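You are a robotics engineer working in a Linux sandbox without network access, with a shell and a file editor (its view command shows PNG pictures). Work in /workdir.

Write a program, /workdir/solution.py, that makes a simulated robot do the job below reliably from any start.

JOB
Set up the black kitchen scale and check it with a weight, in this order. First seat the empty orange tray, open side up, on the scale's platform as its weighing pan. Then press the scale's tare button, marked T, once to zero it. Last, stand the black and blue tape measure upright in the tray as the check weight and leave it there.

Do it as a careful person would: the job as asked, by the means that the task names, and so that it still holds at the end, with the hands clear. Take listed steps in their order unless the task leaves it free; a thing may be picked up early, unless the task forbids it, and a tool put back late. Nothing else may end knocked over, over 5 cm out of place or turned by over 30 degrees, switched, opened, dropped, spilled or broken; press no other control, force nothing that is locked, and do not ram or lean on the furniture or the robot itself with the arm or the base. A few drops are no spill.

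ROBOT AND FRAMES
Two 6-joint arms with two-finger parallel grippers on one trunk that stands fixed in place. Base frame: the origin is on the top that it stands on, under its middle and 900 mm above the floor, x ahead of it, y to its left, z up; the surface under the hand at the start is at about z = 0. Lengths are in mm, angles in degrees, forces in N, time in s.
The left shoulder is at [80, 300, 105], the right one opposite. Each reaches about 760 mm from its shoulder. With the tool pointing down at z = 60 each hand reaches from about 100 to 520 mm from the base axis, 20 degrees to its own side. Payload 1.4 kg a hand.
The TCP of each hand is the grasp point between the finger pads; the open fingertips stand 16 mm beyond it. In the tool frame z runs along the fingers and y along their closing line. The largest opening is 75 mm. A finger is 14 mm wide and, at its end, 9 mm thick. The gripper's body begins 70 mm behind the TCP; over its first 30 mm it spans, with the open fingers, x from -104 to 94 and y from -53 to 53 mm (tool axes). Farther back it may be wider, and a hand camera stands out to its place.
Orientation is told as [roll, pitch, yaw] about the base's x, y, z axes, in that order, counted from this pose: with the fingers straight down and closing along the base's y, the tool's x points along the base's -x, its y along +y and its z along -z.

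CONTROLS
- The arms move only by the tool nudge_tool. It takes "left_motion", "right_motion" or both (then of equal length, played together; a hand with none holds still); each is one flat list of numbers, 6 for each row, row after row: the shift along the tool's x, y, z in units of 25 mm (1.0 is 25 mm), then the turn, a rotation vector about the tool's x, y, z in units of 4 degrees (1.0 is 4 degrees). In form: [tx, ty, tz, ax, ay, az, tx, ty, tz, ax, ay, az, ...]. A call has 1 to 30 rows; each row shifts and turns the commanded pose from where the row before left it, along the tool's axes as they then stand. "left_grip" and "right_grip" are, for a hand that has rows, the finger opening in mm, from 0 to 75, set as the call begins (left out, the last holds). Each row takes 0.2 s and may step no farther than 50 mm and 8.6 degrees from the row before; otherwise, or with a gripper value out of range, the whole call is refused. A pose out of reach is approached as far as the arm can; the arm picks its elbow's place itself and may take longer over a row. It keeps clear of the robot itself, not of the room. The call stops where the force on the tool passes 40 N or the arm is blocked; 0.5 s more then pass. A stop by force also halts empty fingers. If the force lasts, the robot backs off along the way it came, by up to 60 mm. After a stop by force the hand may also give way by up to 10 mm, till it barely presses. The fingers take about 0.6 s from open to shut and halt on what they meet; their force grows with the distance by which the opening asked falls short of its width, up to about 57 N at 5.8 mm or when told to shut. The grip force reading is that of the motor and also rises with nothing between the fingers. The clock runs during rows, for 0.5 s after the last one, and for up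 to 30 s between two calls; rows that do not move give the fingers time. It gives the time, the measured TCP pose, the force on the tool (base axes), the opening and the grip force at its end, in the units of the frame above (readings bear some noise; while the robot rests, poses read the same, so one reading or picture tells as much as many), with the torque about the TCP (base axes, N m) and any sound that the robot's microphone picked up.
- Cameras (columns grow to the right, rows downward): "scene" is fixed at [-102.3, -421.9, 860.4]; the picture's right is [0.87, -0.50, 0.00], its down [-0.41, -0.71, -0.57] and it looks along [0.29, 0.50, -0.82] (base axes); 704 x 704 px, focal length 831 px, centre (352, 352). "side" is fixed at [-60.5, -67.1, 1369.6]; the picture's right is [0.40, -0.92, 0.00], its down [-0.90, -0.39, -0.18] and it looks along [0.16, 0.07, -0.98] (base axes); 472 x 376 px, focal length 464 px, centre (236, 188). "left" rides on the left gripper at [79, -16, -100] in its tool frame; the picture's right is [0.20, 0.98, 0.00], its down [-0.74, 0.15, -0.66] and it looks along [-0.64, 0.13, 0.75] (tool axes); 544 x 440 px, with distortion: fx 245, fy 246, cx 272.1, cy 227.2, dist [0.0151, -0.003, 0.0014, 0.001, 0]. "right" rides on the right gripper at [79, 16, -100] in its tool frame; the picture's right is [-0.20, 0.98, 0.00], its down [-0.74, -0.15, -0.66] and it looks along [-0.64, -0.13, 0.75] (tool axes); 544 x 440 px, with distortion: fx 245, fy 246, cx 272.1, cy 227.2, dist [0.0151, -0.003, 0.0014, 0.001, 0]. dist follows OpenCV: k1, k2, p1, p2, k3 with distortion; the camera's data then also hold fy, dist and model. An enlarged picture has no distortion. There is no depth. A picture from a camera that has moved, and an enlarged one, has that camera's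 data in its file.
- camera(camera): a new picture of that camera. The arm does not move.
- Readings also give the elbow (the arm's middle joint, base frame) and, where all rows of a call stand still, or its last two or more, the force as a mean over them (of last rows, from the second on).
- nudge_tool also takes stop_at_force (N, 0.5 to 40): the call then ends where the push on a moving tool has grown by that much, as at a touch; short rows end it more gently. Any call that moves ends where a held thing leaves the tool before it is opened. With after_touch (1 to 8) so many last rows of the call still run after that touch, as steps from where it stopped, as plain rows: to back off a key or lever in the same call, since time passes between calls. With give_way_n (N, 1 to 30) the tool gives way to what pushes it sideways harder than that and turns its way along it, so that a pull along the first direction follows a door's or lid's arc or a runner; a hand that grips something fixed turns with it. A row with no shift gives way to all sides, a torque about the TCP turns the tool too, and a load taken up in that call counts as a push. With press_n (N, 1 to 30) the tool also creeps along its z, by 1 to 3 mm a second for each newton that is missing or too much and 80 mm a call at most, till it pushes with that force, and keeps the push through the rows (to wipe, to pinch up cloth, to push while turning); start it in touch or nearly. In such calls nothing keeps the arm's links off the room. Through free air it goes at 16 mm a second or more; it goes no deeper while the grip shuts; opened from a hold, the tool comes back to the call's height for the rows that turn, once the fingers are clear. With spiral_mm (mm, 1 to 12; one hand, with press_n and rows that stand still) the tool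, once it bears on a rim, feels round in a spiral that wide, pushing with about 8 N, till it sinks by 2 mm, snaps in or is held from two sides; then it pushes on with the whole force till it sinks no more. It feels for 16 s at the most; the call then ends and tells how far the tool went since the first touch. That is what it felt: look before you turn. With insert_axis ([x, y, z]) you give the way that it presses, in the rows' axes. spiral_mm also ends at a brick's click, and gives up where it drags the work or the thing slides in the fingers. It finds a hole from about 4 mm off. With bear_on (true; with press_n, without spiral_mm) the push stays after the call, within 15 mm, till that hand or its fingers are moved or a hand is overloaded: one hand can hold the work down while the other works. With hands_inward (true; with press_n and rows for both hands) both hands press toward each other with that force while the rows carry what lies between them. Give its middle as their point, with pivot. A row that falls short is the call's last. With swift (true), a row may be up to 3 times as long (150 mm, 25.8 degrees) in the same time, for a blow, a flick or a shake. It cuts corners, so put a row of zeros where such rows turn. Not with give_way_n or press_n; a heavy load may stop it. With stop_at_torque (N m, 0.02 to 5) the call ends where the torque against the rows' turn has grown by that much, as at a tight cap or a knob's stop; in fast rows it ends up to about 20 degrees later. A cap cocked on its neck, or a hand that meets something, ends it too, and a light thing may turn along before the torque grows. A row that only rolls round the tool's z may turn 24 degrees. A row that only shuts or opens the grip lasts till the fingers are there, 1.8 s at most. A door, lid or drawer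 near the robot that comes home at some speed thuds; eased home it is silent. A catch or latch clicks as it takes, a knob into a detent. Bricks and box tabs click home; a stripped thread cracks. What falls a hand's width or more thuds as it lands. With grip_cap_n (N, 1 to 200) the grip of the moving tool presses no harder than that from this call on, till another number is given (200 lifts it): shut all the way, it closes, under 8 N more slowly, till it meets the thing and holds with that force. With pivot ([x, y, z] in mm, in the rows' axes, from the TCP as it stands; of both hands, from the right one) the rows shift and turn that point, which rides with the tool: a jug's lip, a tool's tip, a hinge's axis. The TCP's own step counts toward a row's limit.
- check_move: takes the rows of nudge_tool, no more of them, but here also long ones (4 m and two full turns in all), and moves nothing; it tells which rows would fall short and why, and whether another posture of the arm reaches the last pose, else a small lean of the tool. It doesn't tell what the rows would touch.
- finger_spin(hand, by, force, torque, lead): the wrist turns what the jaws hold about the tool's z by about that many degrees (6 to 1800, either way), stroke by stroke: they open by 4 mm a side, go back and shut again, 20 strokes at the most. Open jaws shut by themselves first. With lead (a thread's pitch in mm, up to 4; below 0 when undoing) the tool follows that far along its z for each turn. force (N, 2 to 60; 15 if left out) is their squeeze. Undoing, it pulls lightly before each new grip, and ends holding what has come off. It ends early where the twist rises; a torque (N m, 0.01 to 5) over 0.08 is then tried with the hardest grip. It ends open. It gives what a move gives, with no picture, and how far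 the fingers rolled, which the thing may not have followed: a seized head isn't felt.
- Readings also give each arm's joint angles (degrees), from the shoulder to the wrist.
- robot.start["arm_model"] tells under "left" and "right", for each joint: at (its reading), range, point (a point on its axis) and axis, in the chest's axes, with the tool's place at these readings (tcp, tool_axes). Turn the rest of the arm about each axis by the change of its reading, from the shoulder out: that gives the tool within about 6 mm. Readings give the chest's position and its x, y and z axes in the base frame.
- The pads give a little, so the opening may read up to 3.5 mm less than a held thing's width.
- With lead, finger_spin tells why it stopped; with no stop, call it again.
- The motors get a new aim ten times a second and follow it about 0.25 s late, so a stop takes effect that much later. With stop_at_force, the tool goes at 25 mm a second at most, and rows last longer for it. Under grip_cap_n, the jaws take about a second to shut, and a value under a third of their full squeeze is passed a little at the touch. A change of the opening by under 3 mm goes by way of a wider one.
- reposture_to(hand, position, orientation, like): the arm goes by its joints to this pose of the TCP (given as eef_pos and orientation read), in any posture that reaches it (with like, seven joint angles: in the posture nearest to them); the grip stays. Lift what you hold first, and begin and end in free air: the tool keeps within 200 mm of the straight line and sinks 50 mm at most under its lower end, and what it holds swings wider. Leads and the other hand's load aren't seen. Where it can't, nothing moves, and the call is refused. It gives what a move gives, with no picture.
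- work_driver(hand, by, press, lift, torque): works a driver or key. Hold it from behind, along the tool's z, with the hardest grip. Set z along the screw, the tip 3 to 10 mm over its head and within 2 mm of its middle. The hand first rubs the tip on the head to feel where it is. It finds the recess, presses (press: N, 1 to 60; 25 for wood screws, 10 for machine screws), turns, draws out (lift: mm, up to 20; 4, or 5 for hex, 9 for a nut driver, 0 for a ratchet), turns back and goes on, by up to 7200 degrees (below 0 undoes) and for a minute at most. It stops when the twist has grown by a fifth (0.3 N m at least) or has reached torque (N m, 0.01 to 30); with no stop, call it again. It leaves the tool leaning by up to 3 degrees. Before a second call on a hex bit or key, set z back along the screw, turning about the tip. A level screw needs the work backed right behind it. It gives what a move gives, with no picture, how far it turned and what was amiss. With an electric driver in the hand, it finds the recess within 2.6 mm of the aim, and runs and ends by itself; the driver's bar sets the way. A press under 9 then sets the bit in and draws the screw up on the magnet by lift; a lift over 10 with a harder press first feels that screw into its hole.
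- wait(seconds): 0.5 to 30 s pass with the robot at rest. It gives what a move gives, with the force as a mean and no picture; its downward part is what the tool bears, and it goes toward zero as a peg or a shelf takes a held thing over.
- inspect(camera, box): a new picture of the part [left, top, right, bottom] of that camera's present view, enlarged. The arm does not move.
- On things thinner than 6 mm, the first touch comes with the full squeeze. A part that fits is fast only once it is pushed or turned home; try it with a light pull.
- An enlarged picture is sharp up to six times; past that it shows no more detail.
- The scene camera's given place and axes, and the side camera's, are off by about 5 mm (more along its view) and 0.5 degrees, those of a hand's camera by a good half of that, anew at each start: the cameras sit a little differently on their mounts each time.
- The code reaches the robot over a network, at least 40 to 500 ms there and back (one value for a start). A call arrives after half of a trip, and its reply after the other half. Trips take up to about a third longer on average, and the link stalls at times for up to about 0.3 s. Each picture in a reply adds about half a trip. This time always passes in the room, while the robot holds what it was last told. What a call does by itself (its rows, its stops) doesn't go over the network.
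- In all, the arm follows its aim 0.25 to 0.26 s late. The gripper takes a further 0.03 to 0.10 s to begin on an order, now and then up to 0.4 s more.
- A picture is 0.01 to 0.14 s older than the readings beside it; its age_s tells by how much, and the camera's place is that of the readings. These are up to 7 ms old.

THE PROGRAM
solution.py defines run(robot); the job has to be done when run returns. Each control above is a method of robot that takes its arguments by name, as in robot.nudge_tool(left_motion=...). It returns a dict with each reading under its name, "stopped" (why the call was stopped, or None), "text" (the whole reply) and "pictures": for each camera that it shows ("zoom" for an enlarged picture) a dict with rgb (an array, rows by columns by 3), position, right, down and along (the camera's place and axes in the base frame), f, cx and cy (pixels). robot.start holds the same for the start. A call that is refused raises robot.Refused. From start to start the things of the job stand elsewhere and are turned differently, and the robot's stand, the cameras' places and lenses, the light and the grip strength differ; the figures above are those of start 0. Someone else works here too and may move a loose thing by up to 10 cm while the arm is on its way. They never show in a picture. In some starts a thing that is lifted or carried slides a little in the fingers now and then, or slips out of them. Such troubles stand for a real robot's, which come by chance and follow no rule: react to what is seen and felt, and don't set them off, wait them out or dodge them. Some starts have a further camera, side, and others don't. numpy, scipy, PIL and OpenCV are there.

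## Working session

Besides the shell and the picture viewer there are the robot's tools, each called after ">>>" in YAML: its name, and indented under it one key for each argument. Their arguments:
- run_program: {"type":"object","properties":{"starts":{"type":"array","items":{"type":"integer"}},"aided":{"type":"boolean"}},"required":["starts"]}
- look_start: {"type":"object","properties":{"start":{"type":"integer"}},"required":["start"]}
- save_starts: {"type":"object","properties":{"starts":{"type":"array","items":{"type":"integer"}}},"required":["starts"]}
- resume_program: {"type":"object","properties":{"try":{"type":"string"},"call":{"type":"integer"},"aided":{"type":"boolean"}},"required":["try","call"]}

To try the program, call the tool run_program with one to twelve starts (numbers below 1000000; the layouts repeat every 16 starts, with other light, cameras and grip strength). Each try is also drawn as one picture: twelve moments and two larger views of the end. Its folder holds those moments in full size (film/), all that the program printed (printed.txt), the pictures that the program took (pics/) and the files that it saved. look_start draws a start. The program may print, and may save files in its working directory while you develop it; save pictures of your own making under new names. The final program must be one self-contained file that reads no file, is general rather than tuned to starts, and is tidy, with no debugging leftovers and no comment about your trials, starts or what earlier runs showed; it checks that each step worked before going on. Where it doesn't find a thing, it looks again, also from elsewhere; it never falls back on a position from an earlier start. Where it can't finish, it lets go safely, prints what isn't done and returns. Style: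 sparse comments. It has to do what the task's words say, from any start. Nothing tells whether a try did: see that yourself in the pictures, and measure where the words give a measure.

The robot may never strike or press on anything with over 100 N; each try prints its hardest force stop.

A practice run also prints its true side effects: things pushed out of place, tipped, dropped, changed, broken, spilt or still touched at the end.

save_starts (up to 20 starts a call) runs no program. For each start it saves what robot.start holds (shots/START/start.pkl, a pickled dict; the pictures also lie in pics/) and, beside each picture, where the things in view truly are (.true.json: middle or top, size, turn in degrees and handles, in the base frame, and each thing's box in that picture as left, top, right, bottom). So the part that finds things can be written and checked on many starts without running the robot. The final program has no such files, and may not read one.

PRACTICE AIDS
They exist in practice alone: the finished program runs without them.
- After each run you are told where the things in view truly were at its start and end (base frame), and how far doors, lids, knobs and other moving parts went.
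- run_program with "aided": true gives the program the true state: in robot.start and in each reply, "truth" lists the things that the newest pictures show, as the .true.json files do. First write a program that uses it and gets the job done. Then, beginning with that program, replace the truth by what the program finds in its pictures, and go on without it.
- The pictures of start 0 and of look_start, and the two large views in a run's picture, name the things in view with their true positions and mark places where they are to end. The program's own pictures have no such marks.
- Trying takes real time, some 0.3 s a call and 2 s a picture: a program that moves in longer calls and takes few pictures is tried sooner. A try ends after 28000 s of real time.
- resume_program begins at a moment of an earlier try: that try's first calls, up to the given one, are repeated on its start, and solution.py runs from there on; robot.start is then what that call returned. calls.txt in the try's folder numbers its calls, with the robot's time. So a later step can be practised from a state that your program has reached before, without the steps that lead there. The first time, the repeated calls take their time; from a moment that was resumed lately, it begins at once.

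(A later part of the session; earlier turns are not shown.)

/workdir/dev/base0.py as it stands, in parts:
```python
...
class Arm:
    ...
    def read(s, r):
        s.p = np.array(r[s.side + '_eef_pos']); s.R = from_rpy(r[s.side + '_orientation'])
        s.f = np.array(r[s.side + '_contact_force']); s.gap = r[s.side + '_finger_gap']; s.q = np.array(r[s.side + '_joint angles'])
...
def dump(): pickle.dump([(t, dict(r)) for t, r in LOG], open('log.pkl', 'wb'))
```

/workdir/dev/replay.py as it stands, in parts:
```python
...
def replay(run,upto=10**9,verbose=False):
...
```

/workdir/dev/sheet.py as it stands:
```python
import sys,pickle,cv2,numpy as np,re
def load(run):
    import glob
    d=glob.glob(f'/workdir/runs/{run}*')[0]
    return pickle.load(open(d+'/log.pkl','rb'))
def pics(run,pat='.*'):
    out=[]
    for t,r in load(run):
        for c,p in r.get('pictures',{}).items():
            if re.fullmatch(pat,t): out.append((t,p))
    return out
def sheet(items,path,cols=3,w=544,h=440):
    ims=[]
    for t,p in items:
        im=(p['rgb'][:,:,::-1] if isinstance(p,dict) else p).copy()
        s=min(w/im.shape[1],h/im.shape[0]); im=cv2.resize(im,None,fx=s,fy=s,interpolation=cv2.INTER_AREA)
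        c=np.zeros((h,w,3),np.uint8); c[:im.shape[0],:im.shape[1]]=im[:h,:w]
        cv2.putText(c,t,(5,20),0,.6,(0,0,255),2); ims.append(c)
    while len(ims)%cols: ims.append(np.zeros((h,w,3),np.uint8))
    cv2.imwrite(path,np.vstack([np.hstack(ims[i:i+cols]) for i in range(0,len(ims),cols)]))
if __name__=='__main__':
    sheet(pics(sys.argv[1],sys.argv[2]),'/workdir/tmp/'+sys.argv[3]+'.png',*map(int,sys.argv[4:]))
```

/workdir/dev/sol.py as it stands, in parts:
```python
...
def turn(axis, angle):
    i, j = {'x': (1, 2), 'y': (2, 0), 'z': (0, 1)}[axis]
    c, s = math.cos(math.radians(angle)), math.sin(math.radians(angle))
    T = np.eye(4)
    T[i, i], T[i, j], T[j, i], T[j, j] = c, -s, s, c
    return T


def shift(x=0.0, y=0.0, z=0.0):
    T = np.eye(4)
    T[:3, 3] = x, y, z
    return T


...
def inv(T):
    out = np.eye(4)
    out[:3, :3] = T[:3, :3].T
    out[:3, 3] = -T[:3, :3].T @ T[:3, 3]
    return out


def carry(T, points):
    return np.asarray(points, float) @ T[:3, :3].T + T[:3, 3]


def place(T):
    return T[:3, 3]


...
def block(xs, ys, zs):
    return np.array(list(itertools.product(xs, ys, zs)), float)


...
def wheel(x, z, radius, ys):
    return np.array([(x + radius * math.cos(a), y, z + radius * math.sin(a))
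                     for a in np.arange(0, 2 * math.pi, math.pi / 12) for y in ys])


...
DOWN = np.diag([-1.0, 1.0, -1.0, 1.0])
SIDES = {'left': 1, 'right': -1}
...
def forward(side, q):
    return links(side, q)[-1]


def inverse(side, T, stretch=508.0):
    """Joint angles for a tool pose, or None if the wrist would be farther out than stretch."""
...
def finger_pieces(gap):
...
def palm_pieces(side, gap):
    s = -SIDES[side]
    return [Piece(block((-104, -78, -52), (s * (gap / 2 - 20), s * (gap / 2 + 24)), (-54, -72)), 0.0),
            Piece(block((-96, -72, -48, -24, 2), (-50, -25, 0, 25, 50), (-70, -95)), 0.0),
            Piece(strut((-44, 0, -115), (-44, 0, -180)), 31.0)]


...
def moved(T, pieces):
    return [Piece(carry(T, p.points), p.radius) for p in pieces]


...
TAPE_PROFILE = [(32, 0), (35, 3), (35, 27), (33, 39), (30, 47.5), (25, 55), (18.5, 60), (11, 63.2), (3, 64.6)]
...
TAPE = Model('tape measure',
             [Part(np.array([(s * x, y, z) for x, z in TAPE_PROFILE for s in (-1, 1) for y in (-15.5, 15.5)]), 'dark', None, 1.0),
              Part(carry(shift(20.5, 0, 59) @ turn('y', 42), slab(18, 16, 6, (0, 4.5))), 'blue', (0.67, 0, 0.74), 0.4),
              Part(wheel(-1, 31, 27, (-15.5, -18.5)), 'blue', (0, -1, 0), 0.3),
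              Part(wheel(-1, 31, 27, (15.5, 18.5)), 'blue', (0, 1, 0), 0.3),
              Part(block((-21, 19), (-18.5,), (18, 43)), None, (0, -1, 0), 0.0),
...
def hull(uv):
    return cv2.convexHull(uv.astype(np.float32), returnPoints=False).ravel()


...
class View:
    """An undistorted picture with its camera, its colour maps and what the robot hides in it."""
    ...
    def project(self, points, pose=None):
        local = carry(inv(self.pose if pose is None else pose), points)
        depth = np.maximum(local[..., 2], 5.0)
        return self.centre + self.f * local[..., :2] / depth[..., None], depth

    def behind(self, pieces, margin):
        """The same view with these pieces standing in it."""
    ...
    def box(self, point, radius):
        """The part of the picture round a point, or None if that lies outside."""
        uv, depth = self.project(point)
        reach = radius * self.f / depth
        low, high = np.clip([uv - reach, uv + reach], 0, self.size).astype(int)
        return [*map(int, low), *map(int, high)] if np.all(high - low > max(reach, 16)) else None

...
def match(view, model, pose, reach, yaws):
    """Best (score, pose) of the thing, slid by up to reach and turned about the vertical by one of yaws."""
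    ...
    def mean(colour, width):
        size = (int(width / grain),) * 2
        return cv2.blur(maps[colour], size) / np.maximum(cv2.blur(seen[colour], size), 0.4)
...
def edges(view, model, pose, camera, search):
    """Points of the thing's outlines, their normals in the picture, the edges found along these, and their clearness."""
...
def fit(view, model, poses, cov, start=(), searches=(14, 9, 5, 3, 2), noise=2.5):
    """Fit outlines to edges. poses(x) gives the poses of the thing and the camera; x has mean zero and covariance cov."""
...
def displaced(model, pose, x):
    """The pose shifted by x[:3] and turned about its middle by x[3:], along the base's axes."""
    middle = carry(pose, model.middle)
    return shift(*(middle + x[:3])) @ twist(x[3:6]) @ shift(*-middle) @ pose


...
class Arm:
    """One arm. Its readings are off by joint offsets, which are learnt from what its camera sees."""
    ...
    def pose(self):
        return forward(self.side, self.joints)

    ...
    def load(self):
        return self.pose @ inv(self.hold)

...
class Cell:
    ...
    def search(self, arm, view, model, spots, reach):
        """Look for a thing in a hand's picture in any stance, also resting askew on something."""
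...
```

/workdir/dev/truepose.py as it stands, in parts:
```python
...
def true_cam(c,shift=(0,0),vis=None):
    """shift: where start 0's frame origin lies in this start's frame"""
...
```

```bash
cd /workdir/dev; cat replay.py | head -40; cat > t_dq.py <<'E'
import sys,json,glob,pickle
import truepose as tp
exec(open('/workdir/dev/sol.py').read())
np.set_printoptions(precision=1,suppress=True,linewidth=200)
run=sys.argv[1]
log=pickle.load(open(f'/workdir/runs/{run}/log.pkl','rb'))
last=None
for n,(name,k,r) in enumerate(log):
    if 'time_s' in r: last=r
    if name=='camera' and k['camera'] in SIDES and n>0:
        side=k['camera']; p=r['pictures'][side]
        p={a:(np.array(v) if isinstance(v,list) else v) for a,v in p.items()}
        c=tp.true_cam(p)
        a,s=last[side+'_joint angles'],SIDES[side]
        q=np.array([-s*a[0],a[1],a[3],a[4],s*(a[5]-90),s*a[6]])
        if c is None or c['inl'][0]<25: print(n,side,q,'-'); continue
        def P(c):
            T=np.eye(4); T[:3]=np.stack([c[k] for k in ('right','down','along','position')],1); T[:3,:3]=Rotation.from_matrix(T[:3,:3]).as_matrix(); return T
        M=inv(forward(side,q))@P(p); t=inverse(side,P(c)@inv(M),530)
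        print(n,side,q,'dq',t-q,'gap %.0f'%last[side+'_finger_gap'],c['inl'][0])
E
time python3 t_dq.py 046_start506
```

```text
"""cell=replay(run, upto): runs the program on logged replies; returns the cell when call number upto+1 is asked for"""
import sol,glob,pickle,sys
from vis import *
class Stop(BaseException): pass
def replay(run,upto=10**9,verbose=False):
    L=pickle.load(open(glob.glob(f'/workdir/runs/{run}*')[0]+'/log.pkl','rb')); box={}
    def note(*a):
        if verbose: print(f'[{R.i}]',*[x.name if isinstance(x,Model) else (f'sup {x.support:.2f} len {x.length:.0f}/{x.marks:.0f} {place(x.pose)} {heading(x.pose):.1f} {lean(x.pose):.1f}' if isinstance(x,Fit) else x) for x in a if not isinstance(x,(View,Plan))])
    sol.note=note
    class R:
        start=L[0][2]; i=1
        class Refused(Exception): pass
        def __getattr__(s,name):
            def f(**k):
                if R.i>=min(upto,len(L)) or L[R.i][0]!=name: print('stop at',R.i,name); raise Stop
                R.i+=1; return L[R.i-1][2]
            return f
    init=sol.Cell.__init__
    def grab(s,r): init(s,r); box['c']=s
    sol.Cell.__init__=grab
    try: sol.run(R())
    except Stop: pass
    sol.Cell.__init__=init
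    return box['c'],L
15 left [-34.2  33.7  57.6  76.3   8.3  33.1] dq [ 0.9  3.5 -4.9  3.6  1.5 -1.7] gap 75 111
17 left [-54.3   6.9  97.8  68.4   8.   54.9] dq [ 2.2  0.4  0.8  0.2  1.6 -3.2] gap 32 190
20 left [-54.3   7.3 107.4  57.8   7.3  54.7] dq [ 2.6  1.3 -0.4  0.9  1.3 -3.4] gap 32 154
24 left [-53.1   7.7 103.1  61.3   7.2  52.8] dq [ 3.4 -0.2  2.3 -1.7 -0.  -4.3] gap 2 93
28 left [-34.2  42.1  53.   78.7  -9.2 -55.4] dq [ -0.1   7.4 -12.7   9.1   1.4  -0.6] gap 2 82
38 left [-33.9  31.2  60.8  73.9   7.5  33.9] dq [ 0.6  1.2 -1.2  1.3  2.1 -1.4] gap 75 74
40 left [-47.2  27.   79.5  58.8  21.   60.6] dq [ 1.6  1.5 -1.3  1.4  1.4 -2.5] gap 0 72
42 left [-44.6  29.6  82.7  51.6  20.4  58.8] -
48 left [-31.7  38.9  46.   83.5   4.6  34.4] dq [ 0.5  1.3 -1.8  1.7  2.  -1.3] gap 75 83
52 left [-76.9  26.4  71.2  73.3 -25.  -72.7] -
54 left [-81.1  25.8  77.9  64.4 -25.5 -69.2] -
63 left [-87.5  18.7  73.   69.8  -3.1  -1.9] -
65 left [-78.1  25.6  69.8  72.6 -25.2 -67.6] -
67 left [-79.8  25.7  77.8  65.  -25.2 -67.7] -
76 left [-55.5   8.9  83.9  78.9  -2.5  -4.7] dq [ 1.2  4.  -4.2  3.9  1.7 -1.8] gap 75 251
81 right [71.4 22.  79.9 78.1 -0.2 -8.3] dq [-0.7  1.   0.7  0.8 -0.4 -2.2] gap 75 186
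84 right [73.6 23.6 89.4 62.5 -0.  -8.4] -
100 right [68.8 32.  56.9 76.8 -1.9 -6.5] dq [-0.8  4.1 -4.7  4.7  0.5 -1.7] gap 75 189
106 left [-75.6  21.1  90.6  80.   13.6 -41.1] dq [ 1.   3.4 -2.8  3.   2.1 -1.2] gap 75 192
108 left [-75.3  21.1  99.8  72.1  13.4 -42.9] dq [ 1.2  3.3 -2.5  2.7  2.1 -1.2] gap 75 102
114 left [-77.   21.7  91.8  80.4  12.4 -41.6] dq [ 1.2  3.6 -2.7  3.   2.2 -1.2] gap 75 205
117 left [-76.   22.7  98.8  73.   12.9 -42.1] -
122 left [-77.2  22.8  89.8  82.3  12.5 -41.1] dq [ 1.2  3.5 -2.8  3.1  2.2 -1.1] gap 75 213
125 left [-76.2  22.7  97.7  74.5  13.  -42.3] dq [ 1.1  3.3 -2.6  2.9  2.2 -1.2] gap 75 110
131 left [-77.5  23.8  91.4  81.   13.  -40.7] dq [ 1.2  3.6 -2.8  3.   2.3 -1.1] gap 75 207
134 left [-76.   24.5  98.4  73.1  13.1 -41.8] -
139 left [-77.4  24.7  88.8  83.4  13.  -40.6] dq [ 1.1  3.6 -2.9  3.1  2.3 -1.1] gap 75 231
142 left [-76.4  24.7  96.6  75.2  13.5 -41.2] dq [ 1.2  3.4 -2.9  3.1  2.2 -1.2] gap 75 127
147 left [-78.   25.8  89.6  82.2  13.7 -39.7] dq [ 1.3  3.5 -2.9  3.1  2.3 -1.1] gap 75 205
150 left [-76.7  26.2  97.5  73.7  13.5 -41.2] -
156 left [-77.1  26.1  92.2  80.3  13.5 -39.7] dq [ 1.1  3.5 -2.8  3.   2.2 -1.2] gap 75 161
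158 left [-76.5  26.1  95.5  76.5  13.6 -40.5] -
163 left [-77.9  27.2  88.7  83.2  13.7 -39.4] dq [ 1.1  3.6 -2.9  3.1  2.3 -1.1] gap 75 203
165 left [-76.7  27.6  96.1  75.2  13.9 -39.9] -
171 left [-77.4  26.9  91.8  80.6  14.2 -39.2] dq [ 1.2  3.4 -2.8  3.   2.3 -1.2] gap 75 161
173 left [-76.7  27.1  94.8  77.2  14.2 -40.2] dq [ 1.1  3.5 -2.9  3.   2.3 -1.2] gap 75 110
175 left [-75.6  27.7 102.1  70.   16.3 -41.4] -
193 left [-40.1  18.2 100.2  21.6  27.3  26.3] -
214 left [-38.2  33.9  62.4  76.5   9.   36.7] dq [ 1.1  1.5 -2.   1.8  1.4 -2. ] gap 75 147
216 left [-50.7   8.7  89.7  80.8   0.5   9.6] dq [ 1.5  2.9 -2.5  2.3  1.6 -2.1] gap 75 243
218 left [-23.9  43.5  43.   82.9 -22.1 -61.9] dq [ -0.2  11.8 -22.3  14.    1.6  -0.5] gap 32 72
221 left [-25.3  41.9  53.9  71.6 -22.6 -63.2] dq [ -0.1   7.3 -13.    9.5   1.6  -0.7] gap 32 58
226 left [-26.8  43.1  50.9  72.5 -22.7 -61.7] dq [ 1.8 -0.6  0.   1.8  0.4 -1.5] gap 2 34
228 left [-28.9  33.4  66.1  67.2 -21.8 -59.4] dq [-0.3  5.  -8.3  6.8  1.6 -0.7] gap 2 54
237 left [-34.3  31.4  59.9  74.3   8.6  35.3] dq [ 0.5  1.  -0.8  1.   2.3 -1.2] gap 74 86
238 left [-34.3  31.4  59.9  74.3   8.6  35.3] dq [ 0.8  1.3 -1.5  1.5  1.7 -1.6] gap 74 87
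242 left [-75.7  16.6  94.   81.   14.4 -44.1] dq [ 1.   3.5 -2.5  2.7  2.1 -1.1] gap 74 240
245 left [-74.2  17.4 105.2  69.5  14.6 -44.6] dq [ 1.2  3.3 -2.4  2.6  2.2 -1.3] gap 74 134
247 left [-72.8  19.2 111.4  61.5  14.6 -45.5] -
266 left [-37.5  17.7  98.6  18.   26.6  27.2] -
268 left [-33.9  19.   96.3  18.   26.4  25.6] -
275 left [-32.5  31.3  59.9  74.8   6.5  34.3] dq [ 0.4  4.  -5.8  4.5  2.  -1.2] gap 75 75
277 left [-34.6  27.9  59.8  71.   12.2  34.8] -
real	6m59.299s
user	5m25.537s
sys	0m45.743s
```

```bash
cd /workdir/dev; cat exp14.py; cat > t_off2.py <<'E'
import replay,sol,sys,numpy as np
np.set_printoptions(precision=1,suppress=True,linewidth=200)
learn=sol.Arm.learn
def l(s,view,found):
    learn(s,view,found); print('      learnt',s.side,s.offsets,'sd',np.sqrt(np.diag(s.cov))[:6])
sol.Arm.learn=l
replay.replay(sys.argv[1],int(sys.argv[2]),True)
E
time python3 t_off2.py 046_start506 126 | grep -v "jar\|glue\|fixed" | cut -c1-200
```

```text
if int(os.getcwd().split('start')[-1]) >= 496:
    _EXP['done'] = True
    _init = Cell.__init__
    def _new(self, robot):
        _init(self, robot)
        self.tumbled = True
    Cell.__init__ = _new
[1] mount left [-7.5  1.6 -1.6  0.1  0.  -0.2] 177.06999 0.70391566 1.092107588840864
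[1] mount right [-5.8  2.4  0.6  0.   0.2  0.6] 218.48282 0.8618651 0.9469900460775584
[4] ring scene ring 0 sup 0.98 len 114/0 [  2.8 -10.   -0. ] -0.1 0.0
[12] ring side ring 0 sup 1.00 len 208/0 [-1.9 -2.4  0. ] 1.7 0.0
[16] mount left [ 0.1  0.4  0.3  0.1  0.2 -0. ] 209.30809 0.845177 0.5522734175242735
[16] hand left scale 3.8236049827113483 sup 0.96 len 600/176 [477.6  60.3  -0. ] -0.3 0.4
      learnt left [-0.4  0.5 -0.4  1.3  0.4 -0.8 -7.4  1.9 -1.3] sd [0.6 0.6 0.9 0.8 0.9 1.5]
[16] state ['the tray is not seated on the platform', 'the scale is not zeroed', 'the tape measure does not stand in the tray'] [-250.8   35.9  -16.5]
[16] plan left tray 24.735800320577106 25.0 None
[18] bearing left ring 0.0 sup 0.00 len 0/0 [0. 0. 0.] 0.0 0.0
[18] hand left tray 2.5802576720706196 sup 1.00 len 472/0 [238.5  98.    0. ] -0.3 0.1
      learnt left [ 0.2  1.1 -0.8  1.   0.7 -1.1 -7.4  1.8 -1.3] sd [0.7 0.8 0.9 0.7 0.8 1.2]
[21] bearing left ring 0.0 sup 0.00 len 0/0 [0. 0. 0.] 0.0 0.0
[21] hand left tray 0.4318388401298345 sup 1.00 len 503/0 [238.   98.5  -0. ] -0.4 0.1
      learnt left [ 0.1  1.4 -1.2  1.2  0.8 -1.1 -7.4  1.8 -1.3] sd [0.6 0.8 0.8 0.7 0.7 1. ]
[23] gripped 1.7 [ -0.  -53.7  31.3]
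[25] held left tray [ 1.1  0.7 -1.1 -1.  -0.7 -0.1] gap 1.7 sup 0.95 len 333/0 [238.5  99.   59. ] -0.1 1.0
[29] held left tray [ 0.  -1.4  4.2  0.9  0.5  0.2] gap 1.8 sup 1.00 len 359/0 [489.9  59.8  53.4] -90.6 0.7
[29] hand left scale 0.41109311182625097 sup 0.67 len 136/89 [477.8  60.5  -0. ] -0.6 0.0
      learnt left [-0.3  1.1 -1.2  1.6  0.7 -0.4 -7.4  1.8 -1.3] sd [0.6 0.9 1.4 1.  1.1 1.7]
[34] set down [ 2.1 -1.2  1.7] [2.6, -1.5, 1.5]
[39] hand left scale 0.29567273164868985 sup 0.96 len 395/176 [477.9  60.7  -0. ] -0.7 0.1
      learnt left [-0.5  1.1 -1.3  2.   0.9 -1.  -7.4  1.8 -1.3] sd [0.7 0.9 1.4 1.  1.  1.7]
[39] hand left tray 1.110879879123672 sup 0.98 len 370/0 [494.5  59.1  18.1] -91.5 0.1
      learnt left [-0.6  1.4 -1.4  2.3  1.  -1.1 -7.4  1.8 -1.3] sd [0.6 0.9 1.4 1.  0.9 1.7]
[39] state ['the scale is not zeroed', 'the tape measure does not stand in the tray'] [ 2.1 -1.4  0.1]
[41] hand left scale 0.7378110344870045 sup 0.84 len 364/141 [477.3  60.9   0. ] -1.1 0.1
      learnt left [-0.6  1.7 -1.8  2.5  1.3 -1.6 -7.4  1.8 -1.3] sd [0.5 0.8 1.2 1.  0.8 1.3]
[41] hand left tray 0.5994328147870411 sup 1.00 len 265/0 [494.9  59.6  18. ] -92.1 0.1
      learnt left [-0.7  1.9 -2.   2.7  1.3 -1.6 -7.4  1.8 -1.3] sd [0.4 0.8 1.2 0.9 0.7 1.1]
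[43] hand left scale 0.2681329770214271 sup 0.88 len 386/140 [477.   61.2  -0. ] -1.4 0.1
      learnt left [-0.7  2.  -2.2  2.9  1.4 -1.7 -7.4  1.8 -1.3] sd [0.3 0.7 1.1 0.9 0.6 1. ]
[43] hand left tray 0.1523216137938798 sup 0.99 len 240/0 [495.1  59.9  18. ] -92.4 0.1
      learnt left [-0.7  2.1 -2.3  2.9  1.4 -1.7 -7.4  1.8 -1.3] sd [0.3 0.7 1.  0.8 0.6 0.9]
[45] above [ 0.1 -0.5 -0.3]
[46] pressed True [387.    8.   64.4] ['a touch in row 10; it went on from row 12']
[49] hand left scale 0.780134343254103 sup 0.96 len 335/176 [477.   61.6  -0. ] -1.8 0.1
      learnt left [-0.8  1.8 -2.8  3.2  1.2 -1.6 -7.4  1.8 -1.3] sd [0.5 0.7 1.2 0.9 0.7 1.1]
[49] hand left tray 1.2328564185064208 sup 1.00 len 402/0 [494.5  59.9  18.1] -92.4 0.1
      learnt left [-0.8  2.1 -2.8  3.1  1.2 -1.6 -7.5  1.8 -1.3] sd [0.4 0.7 1.2 0.8 0.6 1. ]
[50] digits [1]
[50] state ['the tape measure does not stand in the tray'] [ 3.1 -1.1  0.1]
[50] plan left tape measure 34.602222521132795 25.0 None
[53] bearing left ring 3.7721800060984956 sup 0.53 len 131/0 [-0. -0.  0.] 0.0 0.0
[53] hand left tape measure 4.258362903437482 sup 0.97 len 222/58 [  84.1 -128.2    0.1] 27.2 0.1
      learnt left [ 1.   3.3 -2.   2.6  1.7 -2.2 -7.4  1.8 -1.3] sd [0.7 0.8 1.3 1.  1.  1.6]
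[55] bearing left ring 4.680319300160138 sup 0.46 len 88/0 [ 0.  -0.1 -0. ] 0.0 0.0
[55] hand left tape measure 0.5327369524761204 sup 0.94 len 215/58 [  83.3 -128.3    0. ] 27.3 0.0
      learnt left [ 1.3  3.3 -1.9  2.6  1.6 -2.5 -7.4  1.8 -1.3] sd [0.5 0.8 1.2 1.  0.9 1.3]
[58] gripped 31.2 [-1.4 -0.7 44. ]
[60] SETBACK the tape measure slipped out of the fingers
Setback: the tape measure slipped out of the fingers.
[64] bearing left ring 2.865198724521713 sup 1.00 len 52/0 [ 0.  -0.1  0. ] -0.0 0.0
[64] hand left tape measure 0.7435638745303835 sup 0.97 len 171/171 [  94.7 -133.2    0. ] 30.6 0.1
      learnt left [ 1.2  3.  -1.7  2.1  1.8 -2.5 -7.4  1.8 -1.3] sd [0.8 0.9 1.2 1.1 1.  2. ]
[64] state ['the tape measure does not stand in the tray', 'the tape measure has not been seen upright since it fell'] [ 3.1 -1.1  0.1]
[64] plan left tape measure 34.602222521132795 25.0 None
[66] bearing left ring 3.8251503242361813 sup 0.48 len 98/0 [ 0.  -0.1 -0. ] -0.0 0.0
[66] hand left tape measure 1.9000564530686186 sup 0.94 len 223/60 [  94.9 -131.8    0. ] 30.1 0.1
      learnt left [ 0.9  3.7 -2.4  1.6  1.6 -1.6 -7.4  1.8 -1.3] sd [0.6 0.8 1.2 1.  0.9 1.7]
[68] bearing left ring 14.601512911308891 sup 0.47 len 90/0 [ 0.  -0.2 -0. ] 0.0 0.0
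[68] hand left tape measure 0.4841680804951079 sup 0.94 len 219/58 [  94.2 -131.3    0. ] 29.9 0.0
      learnt left [ 1.1  3.8 -2.6  1.5  1.5 -1.4 -7.4  1.8 -1.3] sd [0.5 0.7 1.1 1.  0.8 1.4]
[70] gripped 31.9 [ 0.1  0.2 41.6]
[73] SETBACK the tape measure slipped out of the fingers
Setback: the tape measure slipped out of the fingers.
[77] hand left tape measure 7.5385842289034075 sup 0.27 len 66/15 [191.7  11.7  -0. ] 87.1 0.0
[77] search left tape measure 1.739644344453825 sup 0.88 len 254/154 [187.1  -1.   17. ] 63.1 90.1
      learnt left [ 1.3  3.8 -3.   2.1  0.3 -1.7 -7.4  1.8 -1.3] sd [1.  0.9 1.1 1.  1.  2. ]
[77] state ['the tape measure does not stand in the tray', 'the tape measure has not been seen upright since it fell'] [ 3.1 -1.1  0.1]
[77] plan right tape measure 28.212842682599042 25.0 None
[82] mount right [-0.5 -0.5  0.7 -0.1 -0.1  0.4] 221.17337 0.8724788 0.49794162392889146
[82] bearing right ring 0.3319534767789231 sup 0.98 len 53/0 [0. 0. 0.] 0.0 0.0
[82] hand right tape measure 5.064597178714738 sup 0.95 len 220/131 [187.1   0.6  17. ] 63.5 90.1
      learnt right [-1.8  0.1  1.2  3.2 -0.3  0.1 -6.2  1.8  1.4] sd [1.  0.7 0.9 0.8 1.3 2. ]
[85] bearing right ring 1.0486636233639108 sup 0.81 len 19/0 [-0. -0. -0.] 0.0 0.0
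[85] hand right tape measure 1.5798403207777671 sup 0.96 len 240/146 [187.4   2.2  17.1] 63.7 90.1
      learnt right [-2.4 -0.2  1.8  3.1  0.5  0.4 -6.2  1.8  1.4] sd [0.7 0.6 0.8 0.8 1.  1.5]
[88] gripped 66.1 [ -0.9 -10.4  32.4]
[96] set down [-0.1 -0.2  1.1] [1.2, 5.4, 4.0]
[101] hand right tape measure 0.6783143150141913 sup 0.99 len 242/164 [251.  116.7  17. ] 150.7 90.1
      learnt right [-2.4 -0.1  1.6  3.5  0.6  0.4 -6.2  1.8  1.4] sd [0.8 0.7 1.1 0.9 0.9 1.6]
[101] state ['the tape measure does not stand in the tray', 'the tape measure has not been seen upright since it fell'] [ 3.1 -1.1  0.1]
[101] plan left tape measure -32.50022790299182 9.354449719192829 None
[107] bearing left ring 3.8033032333612575 sup 1.00 len 70/0 [-0. -0.  0.] 0.0 0.0
[107] hand left tape measure 5.091580436633161 sup 0.97 len 283/179 [249.8 117.1  17. ] 150.2 90.1
      learnt left [ 2.   3.2 -3.8  1.7  1.7 -2.  -7.4  1.8 -1.3] sd [0.7 1.  1.  0.9 0.8 1.5]
[109] bearing left ring 7.424171888683498 sup 1.00 len 29/0 [-0.  -0.1  0. ] 0.0 0.0
[109] hand left tape measure 0.6372385266306907 sup 1.00 len 288/177 [249.5 116.7  17. ] 150.2 90.1
      learnt left [ 2.3  2.7 -3.6  1.4  1.6 -1.9 -7.4  1.8 -1.3] sd [0.6 0.9 1.  0.9 0.8 1.2]
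[111] SETBACK the left arm was stopped: stopped in row 6 (left hand): the force on the tool changed by as much as was asked; the commanded pose now lies on the row's line, as far along as the tool got
Setback: the left arm was stopped: stopped in row 6 (left hand): the force on the tool changed by as much as was asked; the commanded pose now lies on the row's line, as far along as the tool got.
[113] state ['the tape measure does not stand in the tray', 'the tape measure has not been seen upright since it fell'] [ 3.1 -1.1  0.1]
[113] plan left tape measure -72.10838424154957 9.529192670904251 None
[115] bearing left ring 11.496168331244618 sup 0.97 len 66/0 [-0.  -0.1  0. ] -0.0 0.0
[115] hand left tape measure 0.5212134144130831 sup 0.98 len 285/181 [248.7 116.1  17. ] 150.4 90.1
      learnt left [ 2.5  2.3 -3.4  1.2  1.5 -2.  -7.4  1.8 -1.3] sd [0.6 0.9 1.  0.8 0.8 1.1]
[118] bearing left ring 11.630853025114467 sup 0.94 len 32/0 [ 0.  -0.1  0. ] 0.0 0.0
[118] hand left tape measure 0.8930191848184135 sup 1.00 len 292/179 [248.8 116.4  17. ] 150.4 90.1
      learnt left [ 2.6  1.9 -3.3  0.9  1.4 -2.  -7.4  1.8 -1.3] sd [0.6 0.9 1.  0.9 0.7 1. ]
[119] SETBACK the left arm was stopped: stopped in row 6 (left hand): the force on the tool changed by as much as was asked; the commanded pose now lies on the row's line, as far along as the tool got
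Setback: the left arm was stopped: stopped in row 6 (left hand): the force on the tool changed by as much as was asked; the commanded pose now lies on the row's line, as far along as the tool got.
[121] state ['the tape measure does not stand in the tray', 'the tape measure has not been seen upright since it fell'] [ 3.1 -1.1  0.1]
[121] plan left tape measure -110.20847991730435 14.514418186549705 None
[123] bearing left ring 16.03407219743892 sup 0.95 len 69/0 [-0.  -0.2  0. ] -0.0 0.0
[123] hand left tape measure 0.37756459863612934 sup 0.98 len 283/181 [248.5 115.7  17. ] 150.6 90.1
      learnt left [ 2.8  1.5 -3.1  0.7  1.2 -2.1 -7.4  1.8 -1.3] sd [0.6 0.9 1.  0.8 0.7 1. ]
[126] bearing left ring 15.978346160804694 sup 1.00 len 34/0 [ 0.  -0.2  0. ] 0.0 0.0
[126] hand left tape measure 0.5644552416281446 sup 0.99 len 289/179 [248.9 116.   17. ] 150.8 90.1
      learnt left [ 2.8  1.1 -2.9  0.5  1.1 -2.2 -7.4  1.8 -1.3] sd [0.6 0.9 1.  0.8 0.7 0.9]
stop at 126 nudge_tool
real	4m53.273s
user	4m19.931s
sys	0m0.913s
```

```bash
cd /workdir/dev; top -bn1 | head -12; ls ../runs/046_start506/ | grep bearing | tr '\n' ' '; cat fits.py; python3 fits.py 046_start506 'fit_(053|082|107|109|123|126).*bearing'
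```

```text
top - 23:15:07 up  6:44,  0 users,  load average: 0.18, 0.52, 0.56
Tasks: 72 total, 1 running, 71 sleep, 0 d-sleep, 0 stopped, 0 zombie
%Cpu(s):  2.3 us,  2.3 sy,  0.0 ni, 95.3 id,  0.0 wa,  0.0 hi,  0.0 si,  0.0 st 
MiB Mem :   3987.3 total,   3808.5 free,    270.9 used,     63.8 buff/cache     
MiB Swap:      0.0 total,      0.0 free,      0.0 used.   3716.4 avail Mem 

  PID USER      PR  NI    VIRT    RES    SHR S  %CPU  %MEM     TIME+ COMMAND
    1 root      10 -10   67760  13604   9972 S   4.8   0.3   2:07.69 process_a+
 1300 root      20   0   21216  15672   5548 S   4.8   0.4   5:59.92 python3.13
 7415 agent     20   0    8484   5560   3304 R   4.8   0.1   0:00.01 top
    2 root      20   0       0      0      0 S   0.0   0.0   0:00.00 kthreadd
    3 root      20   0       0      0      0 S   0.0   0.0   0:00.00 pool_work+
fit_018_030_bearing_ring.jpg fit_021_034_bearing_ring.jpg fit_053_070_bearing_ring.jpg fit_055_073_bearing_ring.jpg fit_064_079_bearing_ring.jpg fit_066_084_bearing_ring.jpg fit_068_087_bearing_ring.jpg fit_082_100_bearing_ring.jpg fit_085_103_bearing_ring.jpg fit_107_114_bearing_ring.jpg fit_109_118_bearing_ring.jpg fit_115_126_bearing_ring.jpg fit_118_130_bearing_ring.jpg fit_123_138_bearing_ring.jpg fit_126_142_bearing_ring.jpg fit_132_150_bearing_ring.jpg fit_135_154_bearing_ring.jpg fit_140_162_bearing_ring.jpg fit_143_166_bearing_ring.jpg fit_148_174_bearing_ring.jpg fit_151_178_bearing_ring.jpg fit_157_186_bearing_ring.jpg fit_159_190_bearing_ring.jpg fit_164_198_bearing_ring.jpg fit_166_202_bearing_ring.jpg fit_172_210_bearing_ring.jpg fit_174_214_bearing_ring.jpg fit_176_218_bearing_ring.jpg fit_243_264_bearing_ring.jpg fit_246_268_bearing_ring.jpg fit_248_272_bearing_ring.jpg import sys,glob,cv2,os,re
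import sheet as S
d=glob.glob(f'/workdir/runs/{sys.argv[1]}*')[0]
fs=[f for f in sorted(glob.glob(d+'/fit_*.jpg')) if re.search(sys.argv[2],os.path.basename(f))]
a=list(map(int,sys.argv[3:])) or [4,400,324]
S.sheet([(os.path.basename(f)[4:-4],cv2.imread(f)) for f in fs],'/workdir/tmp/a.png',*a)
```

View /workdir/tmp/a.png

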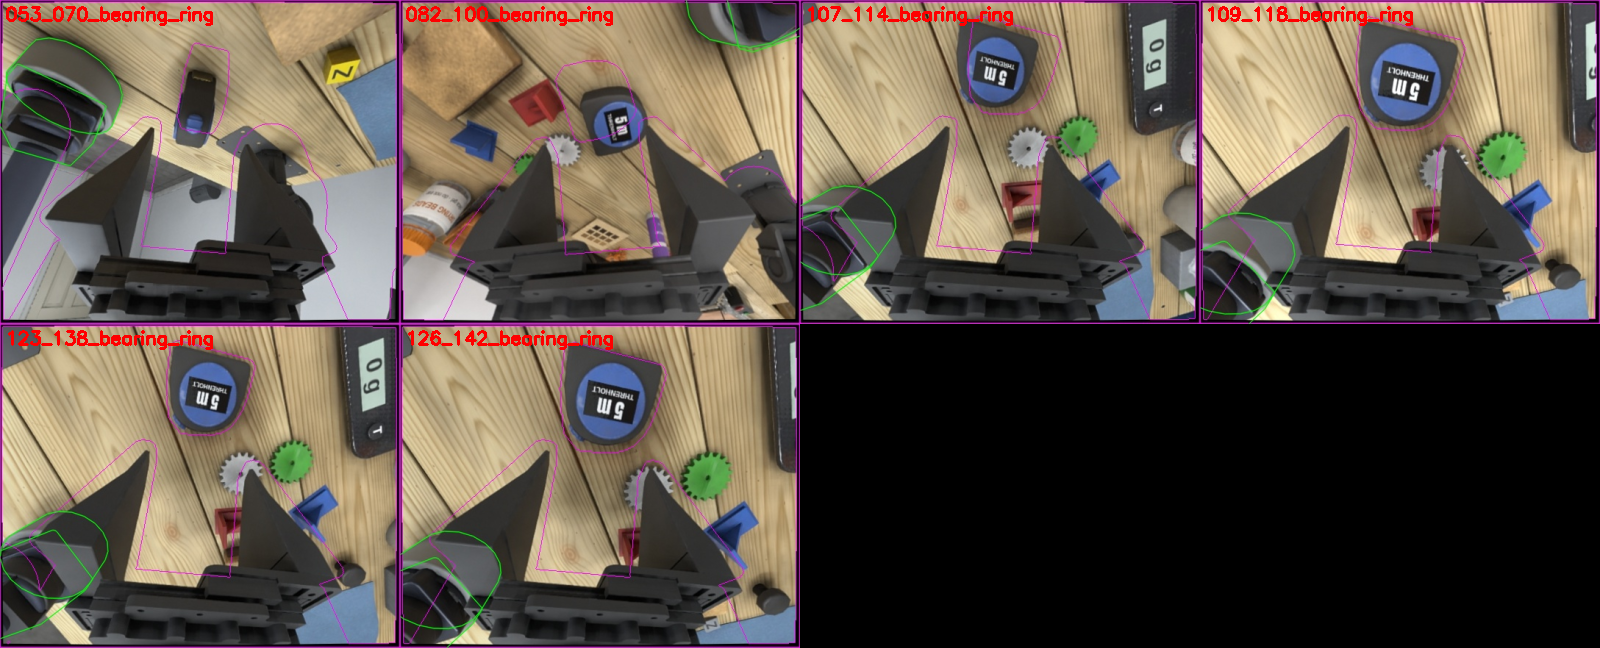

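```bash
cd /workdir/dev
cat > t_ly3.py <<'E'
import sys,json,glob,pickle,re,os
import truepose as tp, numpy as np
from multiprocessing import Pool
jobs=[]
for d in sorted(glob.glob('/workdir/runs/04[0-6]_start*')+glob.glob('/workdir/runs/019_start*')+glob.glob('/workdir/runs/037_start*')):
    if int(d.split('start')[-1])%16 not in (0,3,5,6,8,10,13) or not os.path.exists(d+'/notes.txt'): continue
    ls=[l for l in open(d+'/notes.txt') if re.search(r'hand (left|right) tape measure .* lean (8[5-9]|9[0-5])\.',l)]
    for l in ls[:7]:
        n=int(l[1:l.index(']')]); m=re.search(r'at \[(.*)\] yaw (\S+)',l)
        jobs.append((d,n-1,np.array(m[1].split(),float),float(m[2])))
print(len(jobs))
def work(j):
    d,n,at,yaw=j
    log=pickle.load(open(d+'/log.pkl','rb')); name,k,r=log[n]
    if name!='camera': return None
    side=k['camera']; p={a:(np.array(v) if isinstance(v,list) else v) for a,v in r['pictures'][side].items()}
    c=tp.true_cam(p)
    if c is None or c['inl'][0]<60: return None
    last=[x[2] for x in log[:n+1] if 'time_s' in x[2]][-1]
    return dict(run=d,n=n,side=side,pic=p,true={k:c[k] for k in ('position','right','down','along')},at=at,yaw=yaw,readings={k:v for k,v in last.items() if k not in('pictures','truth')},truth=r.get('truth'))
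with Pool(2) as P: out=[o for o in P.map(work,jobs) if o]
pickle.dump(out,open('/workdir/tmp/lying.pkl','wb')); print(len(out))
E
time OMP_NUM_THREADS=1 OPENBLAS_NUM_THREADS=1 python3 t_ly3.py
```

```text
14
10
real	1m10.619s
user	1m49.308s
sys	0m11.926s
```

```bash
cd /workdir/dev; ls ../runs | wc -l; for d in ../runs/04[0-6]_start* ../runs/019_start* ../runs/037_start* ../runs/02[0-3]_start* ../runs/032_*; do n=$(grep -cE "(hand|search) (left|right) tape measure .* lean (8[5-9]|9[0-5])\." $d/notes.txt 2>/dev/null); [ "$n" != "0" ] && echo -n "$(basename $d):$n:L$(( ${d##*start} % 16 )):$(ls $d | grep -c log.pkl) "; done; echo
cat > t_ly4.py <<'E'
import sys,pickle
exec(open('/workdir/dev/sol.py').read())
def note(*a): pass
np.set_printoptions(precision=1,suppress=True,linewidth=200)
data=pickle.load(open('/workdir/tmp/lying.pkl','rb'))
def P(c):
    T=np.eye(4); T[:3]=np.stack([c[k] for k in ('right','down','along','position')],1); T[:3,:3]=Rotation.from_matrix(T[:3,:3]).as_matrix(); return T
def prep(o):
    v=View(o['pic']); side=o['side']; r=o['readings']; ro,pi,ya=r[side+'_orientation']
    M=inv(shift(*r[side+'_eef_pos'])@turn('z',ya)@turn('y',pi)@turn('x',ro)@DOWN)@v.pose
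    v.pose=P(o['true']); g=r[side+'_finger_gap']
    v=v.behind(moved(v.pose@inv(M),finger_pieces(g)+palm_pieces(side,g)),8)
    best=max((match(v,TAPE,shift(*o['at'][:2])@turn('z',o['yaw'])@shift(0,-32*s,0)@TAPE.stances[k],50,range(-12,13,4)) for k,s in ((1,1),(2,-1))),key=lambda b:b[0])
    return v,best[1]
if __name__=='__main__':
  ims=[]
  for o in data:
    v,P0=prep(o)
    f=fit(v,TAPE,lambda x:(displaced(TAPE,P0,x),v.pose),np.diag([25,25,10,10,10,15.])**2)
    eye=carry(inv(f.pose),place(v.pose))-TAPE.middle
    print(o['run'][-12:],o['n'],'sup %.2f'%f.support,'mid',carry(f.pose,TAPE.middle),'up in tape',f.pose[2,:3]*57.3,'eye dir',eye/np.linalg.norm(eye)*100,'d %.0f'%np.linalg.norm(eye),'sd',np.sqrt(np.diag(f.cov)))
    g=fit(v,TAPE,lambda x:(displaced(TAPE,P0,x),v.pose),np.diag([25,25,.1,.1,.1,15.])**2)
    b=v.box(carry(g.pose,TAPE.middle),55); k=4
    im=cv2.resize(v.rgb[:,:,::-1],None,fx=k,fy=k,interpolation=cv2.INTER_CUBIC)
    for p in TAPE.parts:
        uv,_=v.project(carry(g.pose,p.points)); cv2.polylines(im,[np.round((uv[hull(uv)]*k-.5)*8).astype(np.int32)],True,(0,255,0),1,cv2.LINE_AA,3)
    ims.append(cv2.resize(im[b[1]*k:b[3]*k,b[0]*k:b[2]*k],(400,400),interpolation=cv2.INTER_AREA))
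  ims=ims[:8]
  while len(ims)%4: ims.append(ims[0]*0)
  cv2.imwrite('/workdir/tmp/a.png',np.vstack([np.hstack(ims[i:i+4]) for i in range(0,len(ims),4)]))
E
python3 t_ly4.py
```

```text
192
040_start451::L3:0 041_start451:22:L3:1 041_start462:24:L14:1 043_start465:1:L1:1 043_start468:2:L4:1 043_start471:1:L7:1 046_start506:27:L10:1 019_start137:7:L9:1 020_start140:4:L12:1 020_start151:14:L7:0 021_start160:3:L0:0 021_start164:14:L4:0 022_start180:4:L4:0 023_start164:8:L4:0 023_start171:5:L11:0 
041_start451 77 sup 0.92 mid [210.9 100.7   7.2] up in tape [ 2.1 57.  -5. ] eye dir [-36.4  93.1   0.7] d 208 sd [0.4 0.5 1.3 1.4 1.8 1.2]
041_start451 79 sup 0.95 mid [209.3 100.1  17.4] up in tape [-0.4 57.2 -3.8] eye dir [-42.8  90.3   2.4] d 170 sd [0.4 0.5 1.  1.4 1.8 1.3]
041_start451 91 sup 0.92 mid [251.2 102.8  12.6] up in tape [ 0.8 57.3 -1.1] eye dir [-39.3  91.6  -7.6] d 248 sd [0.6 0.6 1.5 1.8 1.4 1.2]
041_start451 93 sup 0.97 mid [252.2 102.7  17.4] up in tape [  7.8  55.6 -11.2] eye dir [ 3.  99.8 -6.4] d 196 sd [0.8 0.6 1.2 2.9 4.1 1.1]
041_start451 95 sup 0.97 mid [251.  102.4  16.4] up in tape [ 3.1 56.9 -6.1] eye dir [-6.4 99.8 -1.1] d 165 sd [0.7 0.5 1.  3.  3.7 1.1]
046_start506 81 sup 0.98 mid [156.6  26.2  14.6] up in tape [  0.1 -57.2  -3.7] eye dir [-41.3 -91.   -1.5] d 219 sd [0.5 0.6 1.4 1.7 1.8 1.5]
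046_start506 100 sup 0.99 mid [229.9 107.6  13.4] up in tape [  0.7 -57.2  -3.6] eye dir [ 10.1 -89.6  43.3] d 244 sd [0.5 0.6 1.2 1.3 1.3 1.3]
046_start506 106 sup 1.00 mid [228.9 108.5  18.3] up in tape [  4.7 -55.9 -11.8] eye dir [ 10.9 -99.2  -5.6] d 202 sd [0.6 0.7 1.3 3.4 2.7 1.1]
046_start506 108 sup 1.00 mid [228.4 108.2  17.4] up in tape [  5.3 -56.1 -10.2] eye dir [ 14.5 -98.8  -5.9] d 165 sd [0.5 0.6 1.1 3.3 2.4 1.1]
046_start506 114 sup 1.00 mid [228.6 108.5  18.3] up in tape [  5.5 -55.7 -12.3] eye dir [ 14.  -98.9  -4.4] d 197 sd [0.6 0.7 1.3 3.7 2.6 1.1]
```

View /workdir/tmp/a.png

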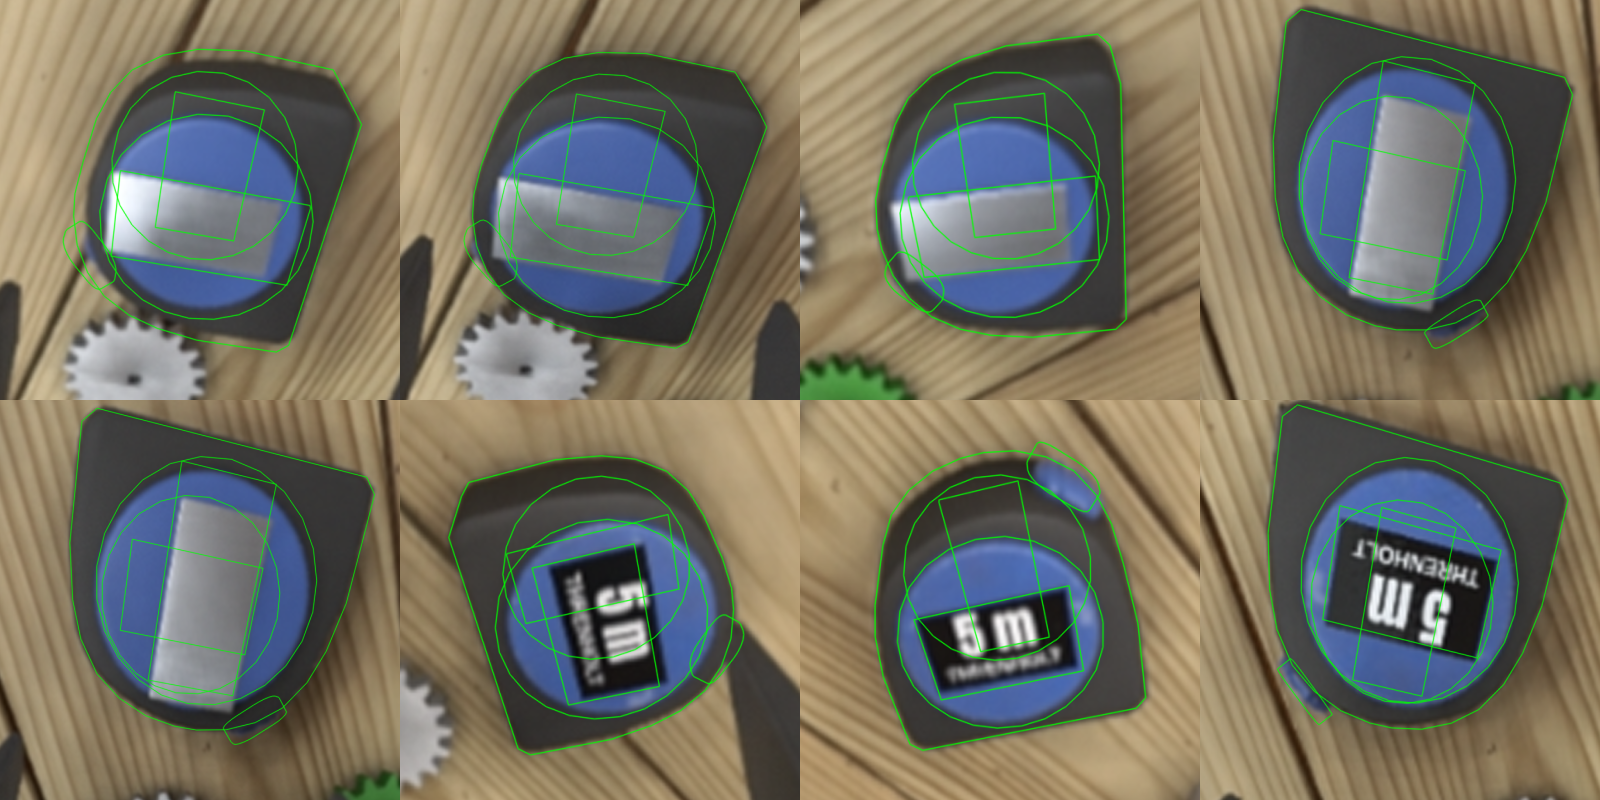

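```bash
cd /workdir/dev; cat > t_ly5.py <<'E'
from t_ly4 import *
import t_ly4
def model(cx,cz,r,h,t=15.5,lock=(20.5,59)):
    parts=list(TAPE.parts)
    parts[0]=parts[0]._replace(points=np.array([(s * x, y, z) for x, z in TAPE_PROFILE for s in (-1, 1) for y in (-t, t)]))
    parts[2]=parts[2]._replace(points=wheel(cx,cz,r,(-t,-h))); parts[3]=parts[3]._replace(points=wheel(cx,cz,r,(t,h)))
    parts[4]=parts[4]._replace(points=block((cx-20, cx+20), (-h,), (cz-12.5, cz+12.5))); parts[5]=parts[5]._replace(points=block((cx-11, cx+11), (h, h+1.5), (cz-22, cz+26)))
    return TAPE._replace(parts=parts)
pre=[prep(o) for o in data][1:]
for par in [(-1,31,27,18.5),(-1,32,27,18.5),(-1,33,27,18.5),(0,32.5,27,18.5),(0,32.5,26.5,17.5),(0,32.5,26.5,16.5),(-.5,32.5,26.5,17.5),(-.5,32.5,26,17.5),(0,33,26.5,17.5)]:
    m=model(*par); out=[]
    for v,P0 in pre:
        f=fit(v,m,lambda x:(displaced(m,P0,x),v.pose),np.diag([25,25,10,10,10,15.])**2)
        pts,nor,tar,cl,main=edges(v,m,f.pose,v.pose,3); uv,d=v.project(carry(f.pose,pts)); miss=((uv-tar)*nor).sum(1)*d/v.f
        out.append([f.pose[2,0]*57.3,f.pose[2,2]*57.3,carry(f.pose,m.middle)[2],np.median(miss[main]),np.median(miss[~main]),np.sqrt(np.mean(np.minimum(miss**2,4)*cl))])
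    out=np.array(out); print(par,'mean',np.round(out.mean(0),2).tolist(),'rms tilt',np.round(np.sqrt((out[:,:2]**2).mean(0)),1).tolist(),out[:,0],out[:,1])
E
python3 t_ly5.py
```

```text
(-1, 31, 27, 18.5) mean [3.08, -7.05, 16.1, 0.04, 0.05, 0.82] rms tilt [4.1, 8.1] [-0.4  0.7  7.6  3.5  0.1  0.7  4.7  5.3  5.5] [ -3.5  -1.1 -11.   -6.2  -3.7  -3.6 -11.8 -10.2 -12.3]
(-1, 32, 27, 18.5) mean [2.41, -4.97, 16.16, 0.01, -0.0, 0.64] rms tilt [3.0, 5.8] [-0.2  1.1  4.8  3.   0.4  0.6  3.6  4.3  4.1] [-2.6 -0.8 -6.9 -4.7 -2.5 -1.7 -9.  -7.7 -8.8]
(-1, 33, 27, 18.5) mean [1.92, -1.69, 16.51, 0.02, -0.01, 0.51] rms tilt [2.3, 2.2] [0.1 1.5 3.  2.3 0.7 0.4 2.4 3.1 3.8] [-1.1  0.  -2.2 -1.7 -1.3 -0.  -4.2 -3.9 -0.8]
(0, 32.5, 27, 18.5) mean [6.01, -4.8, 16.34, 0.0, 0.03, 0.6] rms tilt [7.1, 5.9] [ 1.6  3.3 11.8 10.9  2.4  1.7  7.1  7.3  7.9] [-1.6 -0.  -9.6 -7.7 -1.7 -0.9 -8.1 -7.  -6.5]
(0, 32.5, 26.5, 17.5) mean [4.7, -2.73, 17.31, 0.1, -0.34, 0.7] rms tilt [5.1, 3.5] [2.7 3.3 6.6 5.7 3.4 1.1 6.3 6.7 6.6] [-1.1 -0.7 -2.2 -1.1 -1.  -1.8 -6.6 -5.6 -4.5]
(0, 32.5, 26.5, 16.5) mean [3.97, -1.88, 17.62, 0.13, -0.49, 0.76] rms tilt [4.4, 3.0] [2.7 3.3 3.4 3.2 3.3 1.  5.9 6.5 6.3] [-1.1 -1.1  0.8  1.5 -1.  -1.8 -5.7 -4.9 -3.5]
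(-0.5, 32.5, 26.5, 17.5) mean [3.24, -2.31, 17.38, 0.13, -0.39, 0.68] rms tilt [3.6, 3.0] [1.9 2.5 3.6 3.1 2.5 0.5 4.2 4.7 6.2] [-1.3 -0.6 -0.8 -0.3 -1.1 -1.9 -5.8 -4.9 -4. ]
(-0.5, 32.5, 26, 17.5) mean [2.59, -1.06, 17.87, 0.18, -0.78, 0.81] rms tilt [2.9, 2.0] [2.8 3.  1.6 1.4 3.4 0.1 2.3 3.4 5.2] [-0.9 -0.5  1.   2.2 -0.6 -2.8 -3.4 -2.9 -1.6]
(0, 33, 26.5, 17.5) mean [4.35, -0.79, 17.58, 0.11, -0.41, 0.68] rms tilt [4.7, 1.5] [2.8 3.4 5.6 5.1 3.6 1.  5.7 6.1 5.9] [-0.3 -0.3  0.4  0.9 -0.5 -0.9 -2.8 -2.9 -0.7]
```

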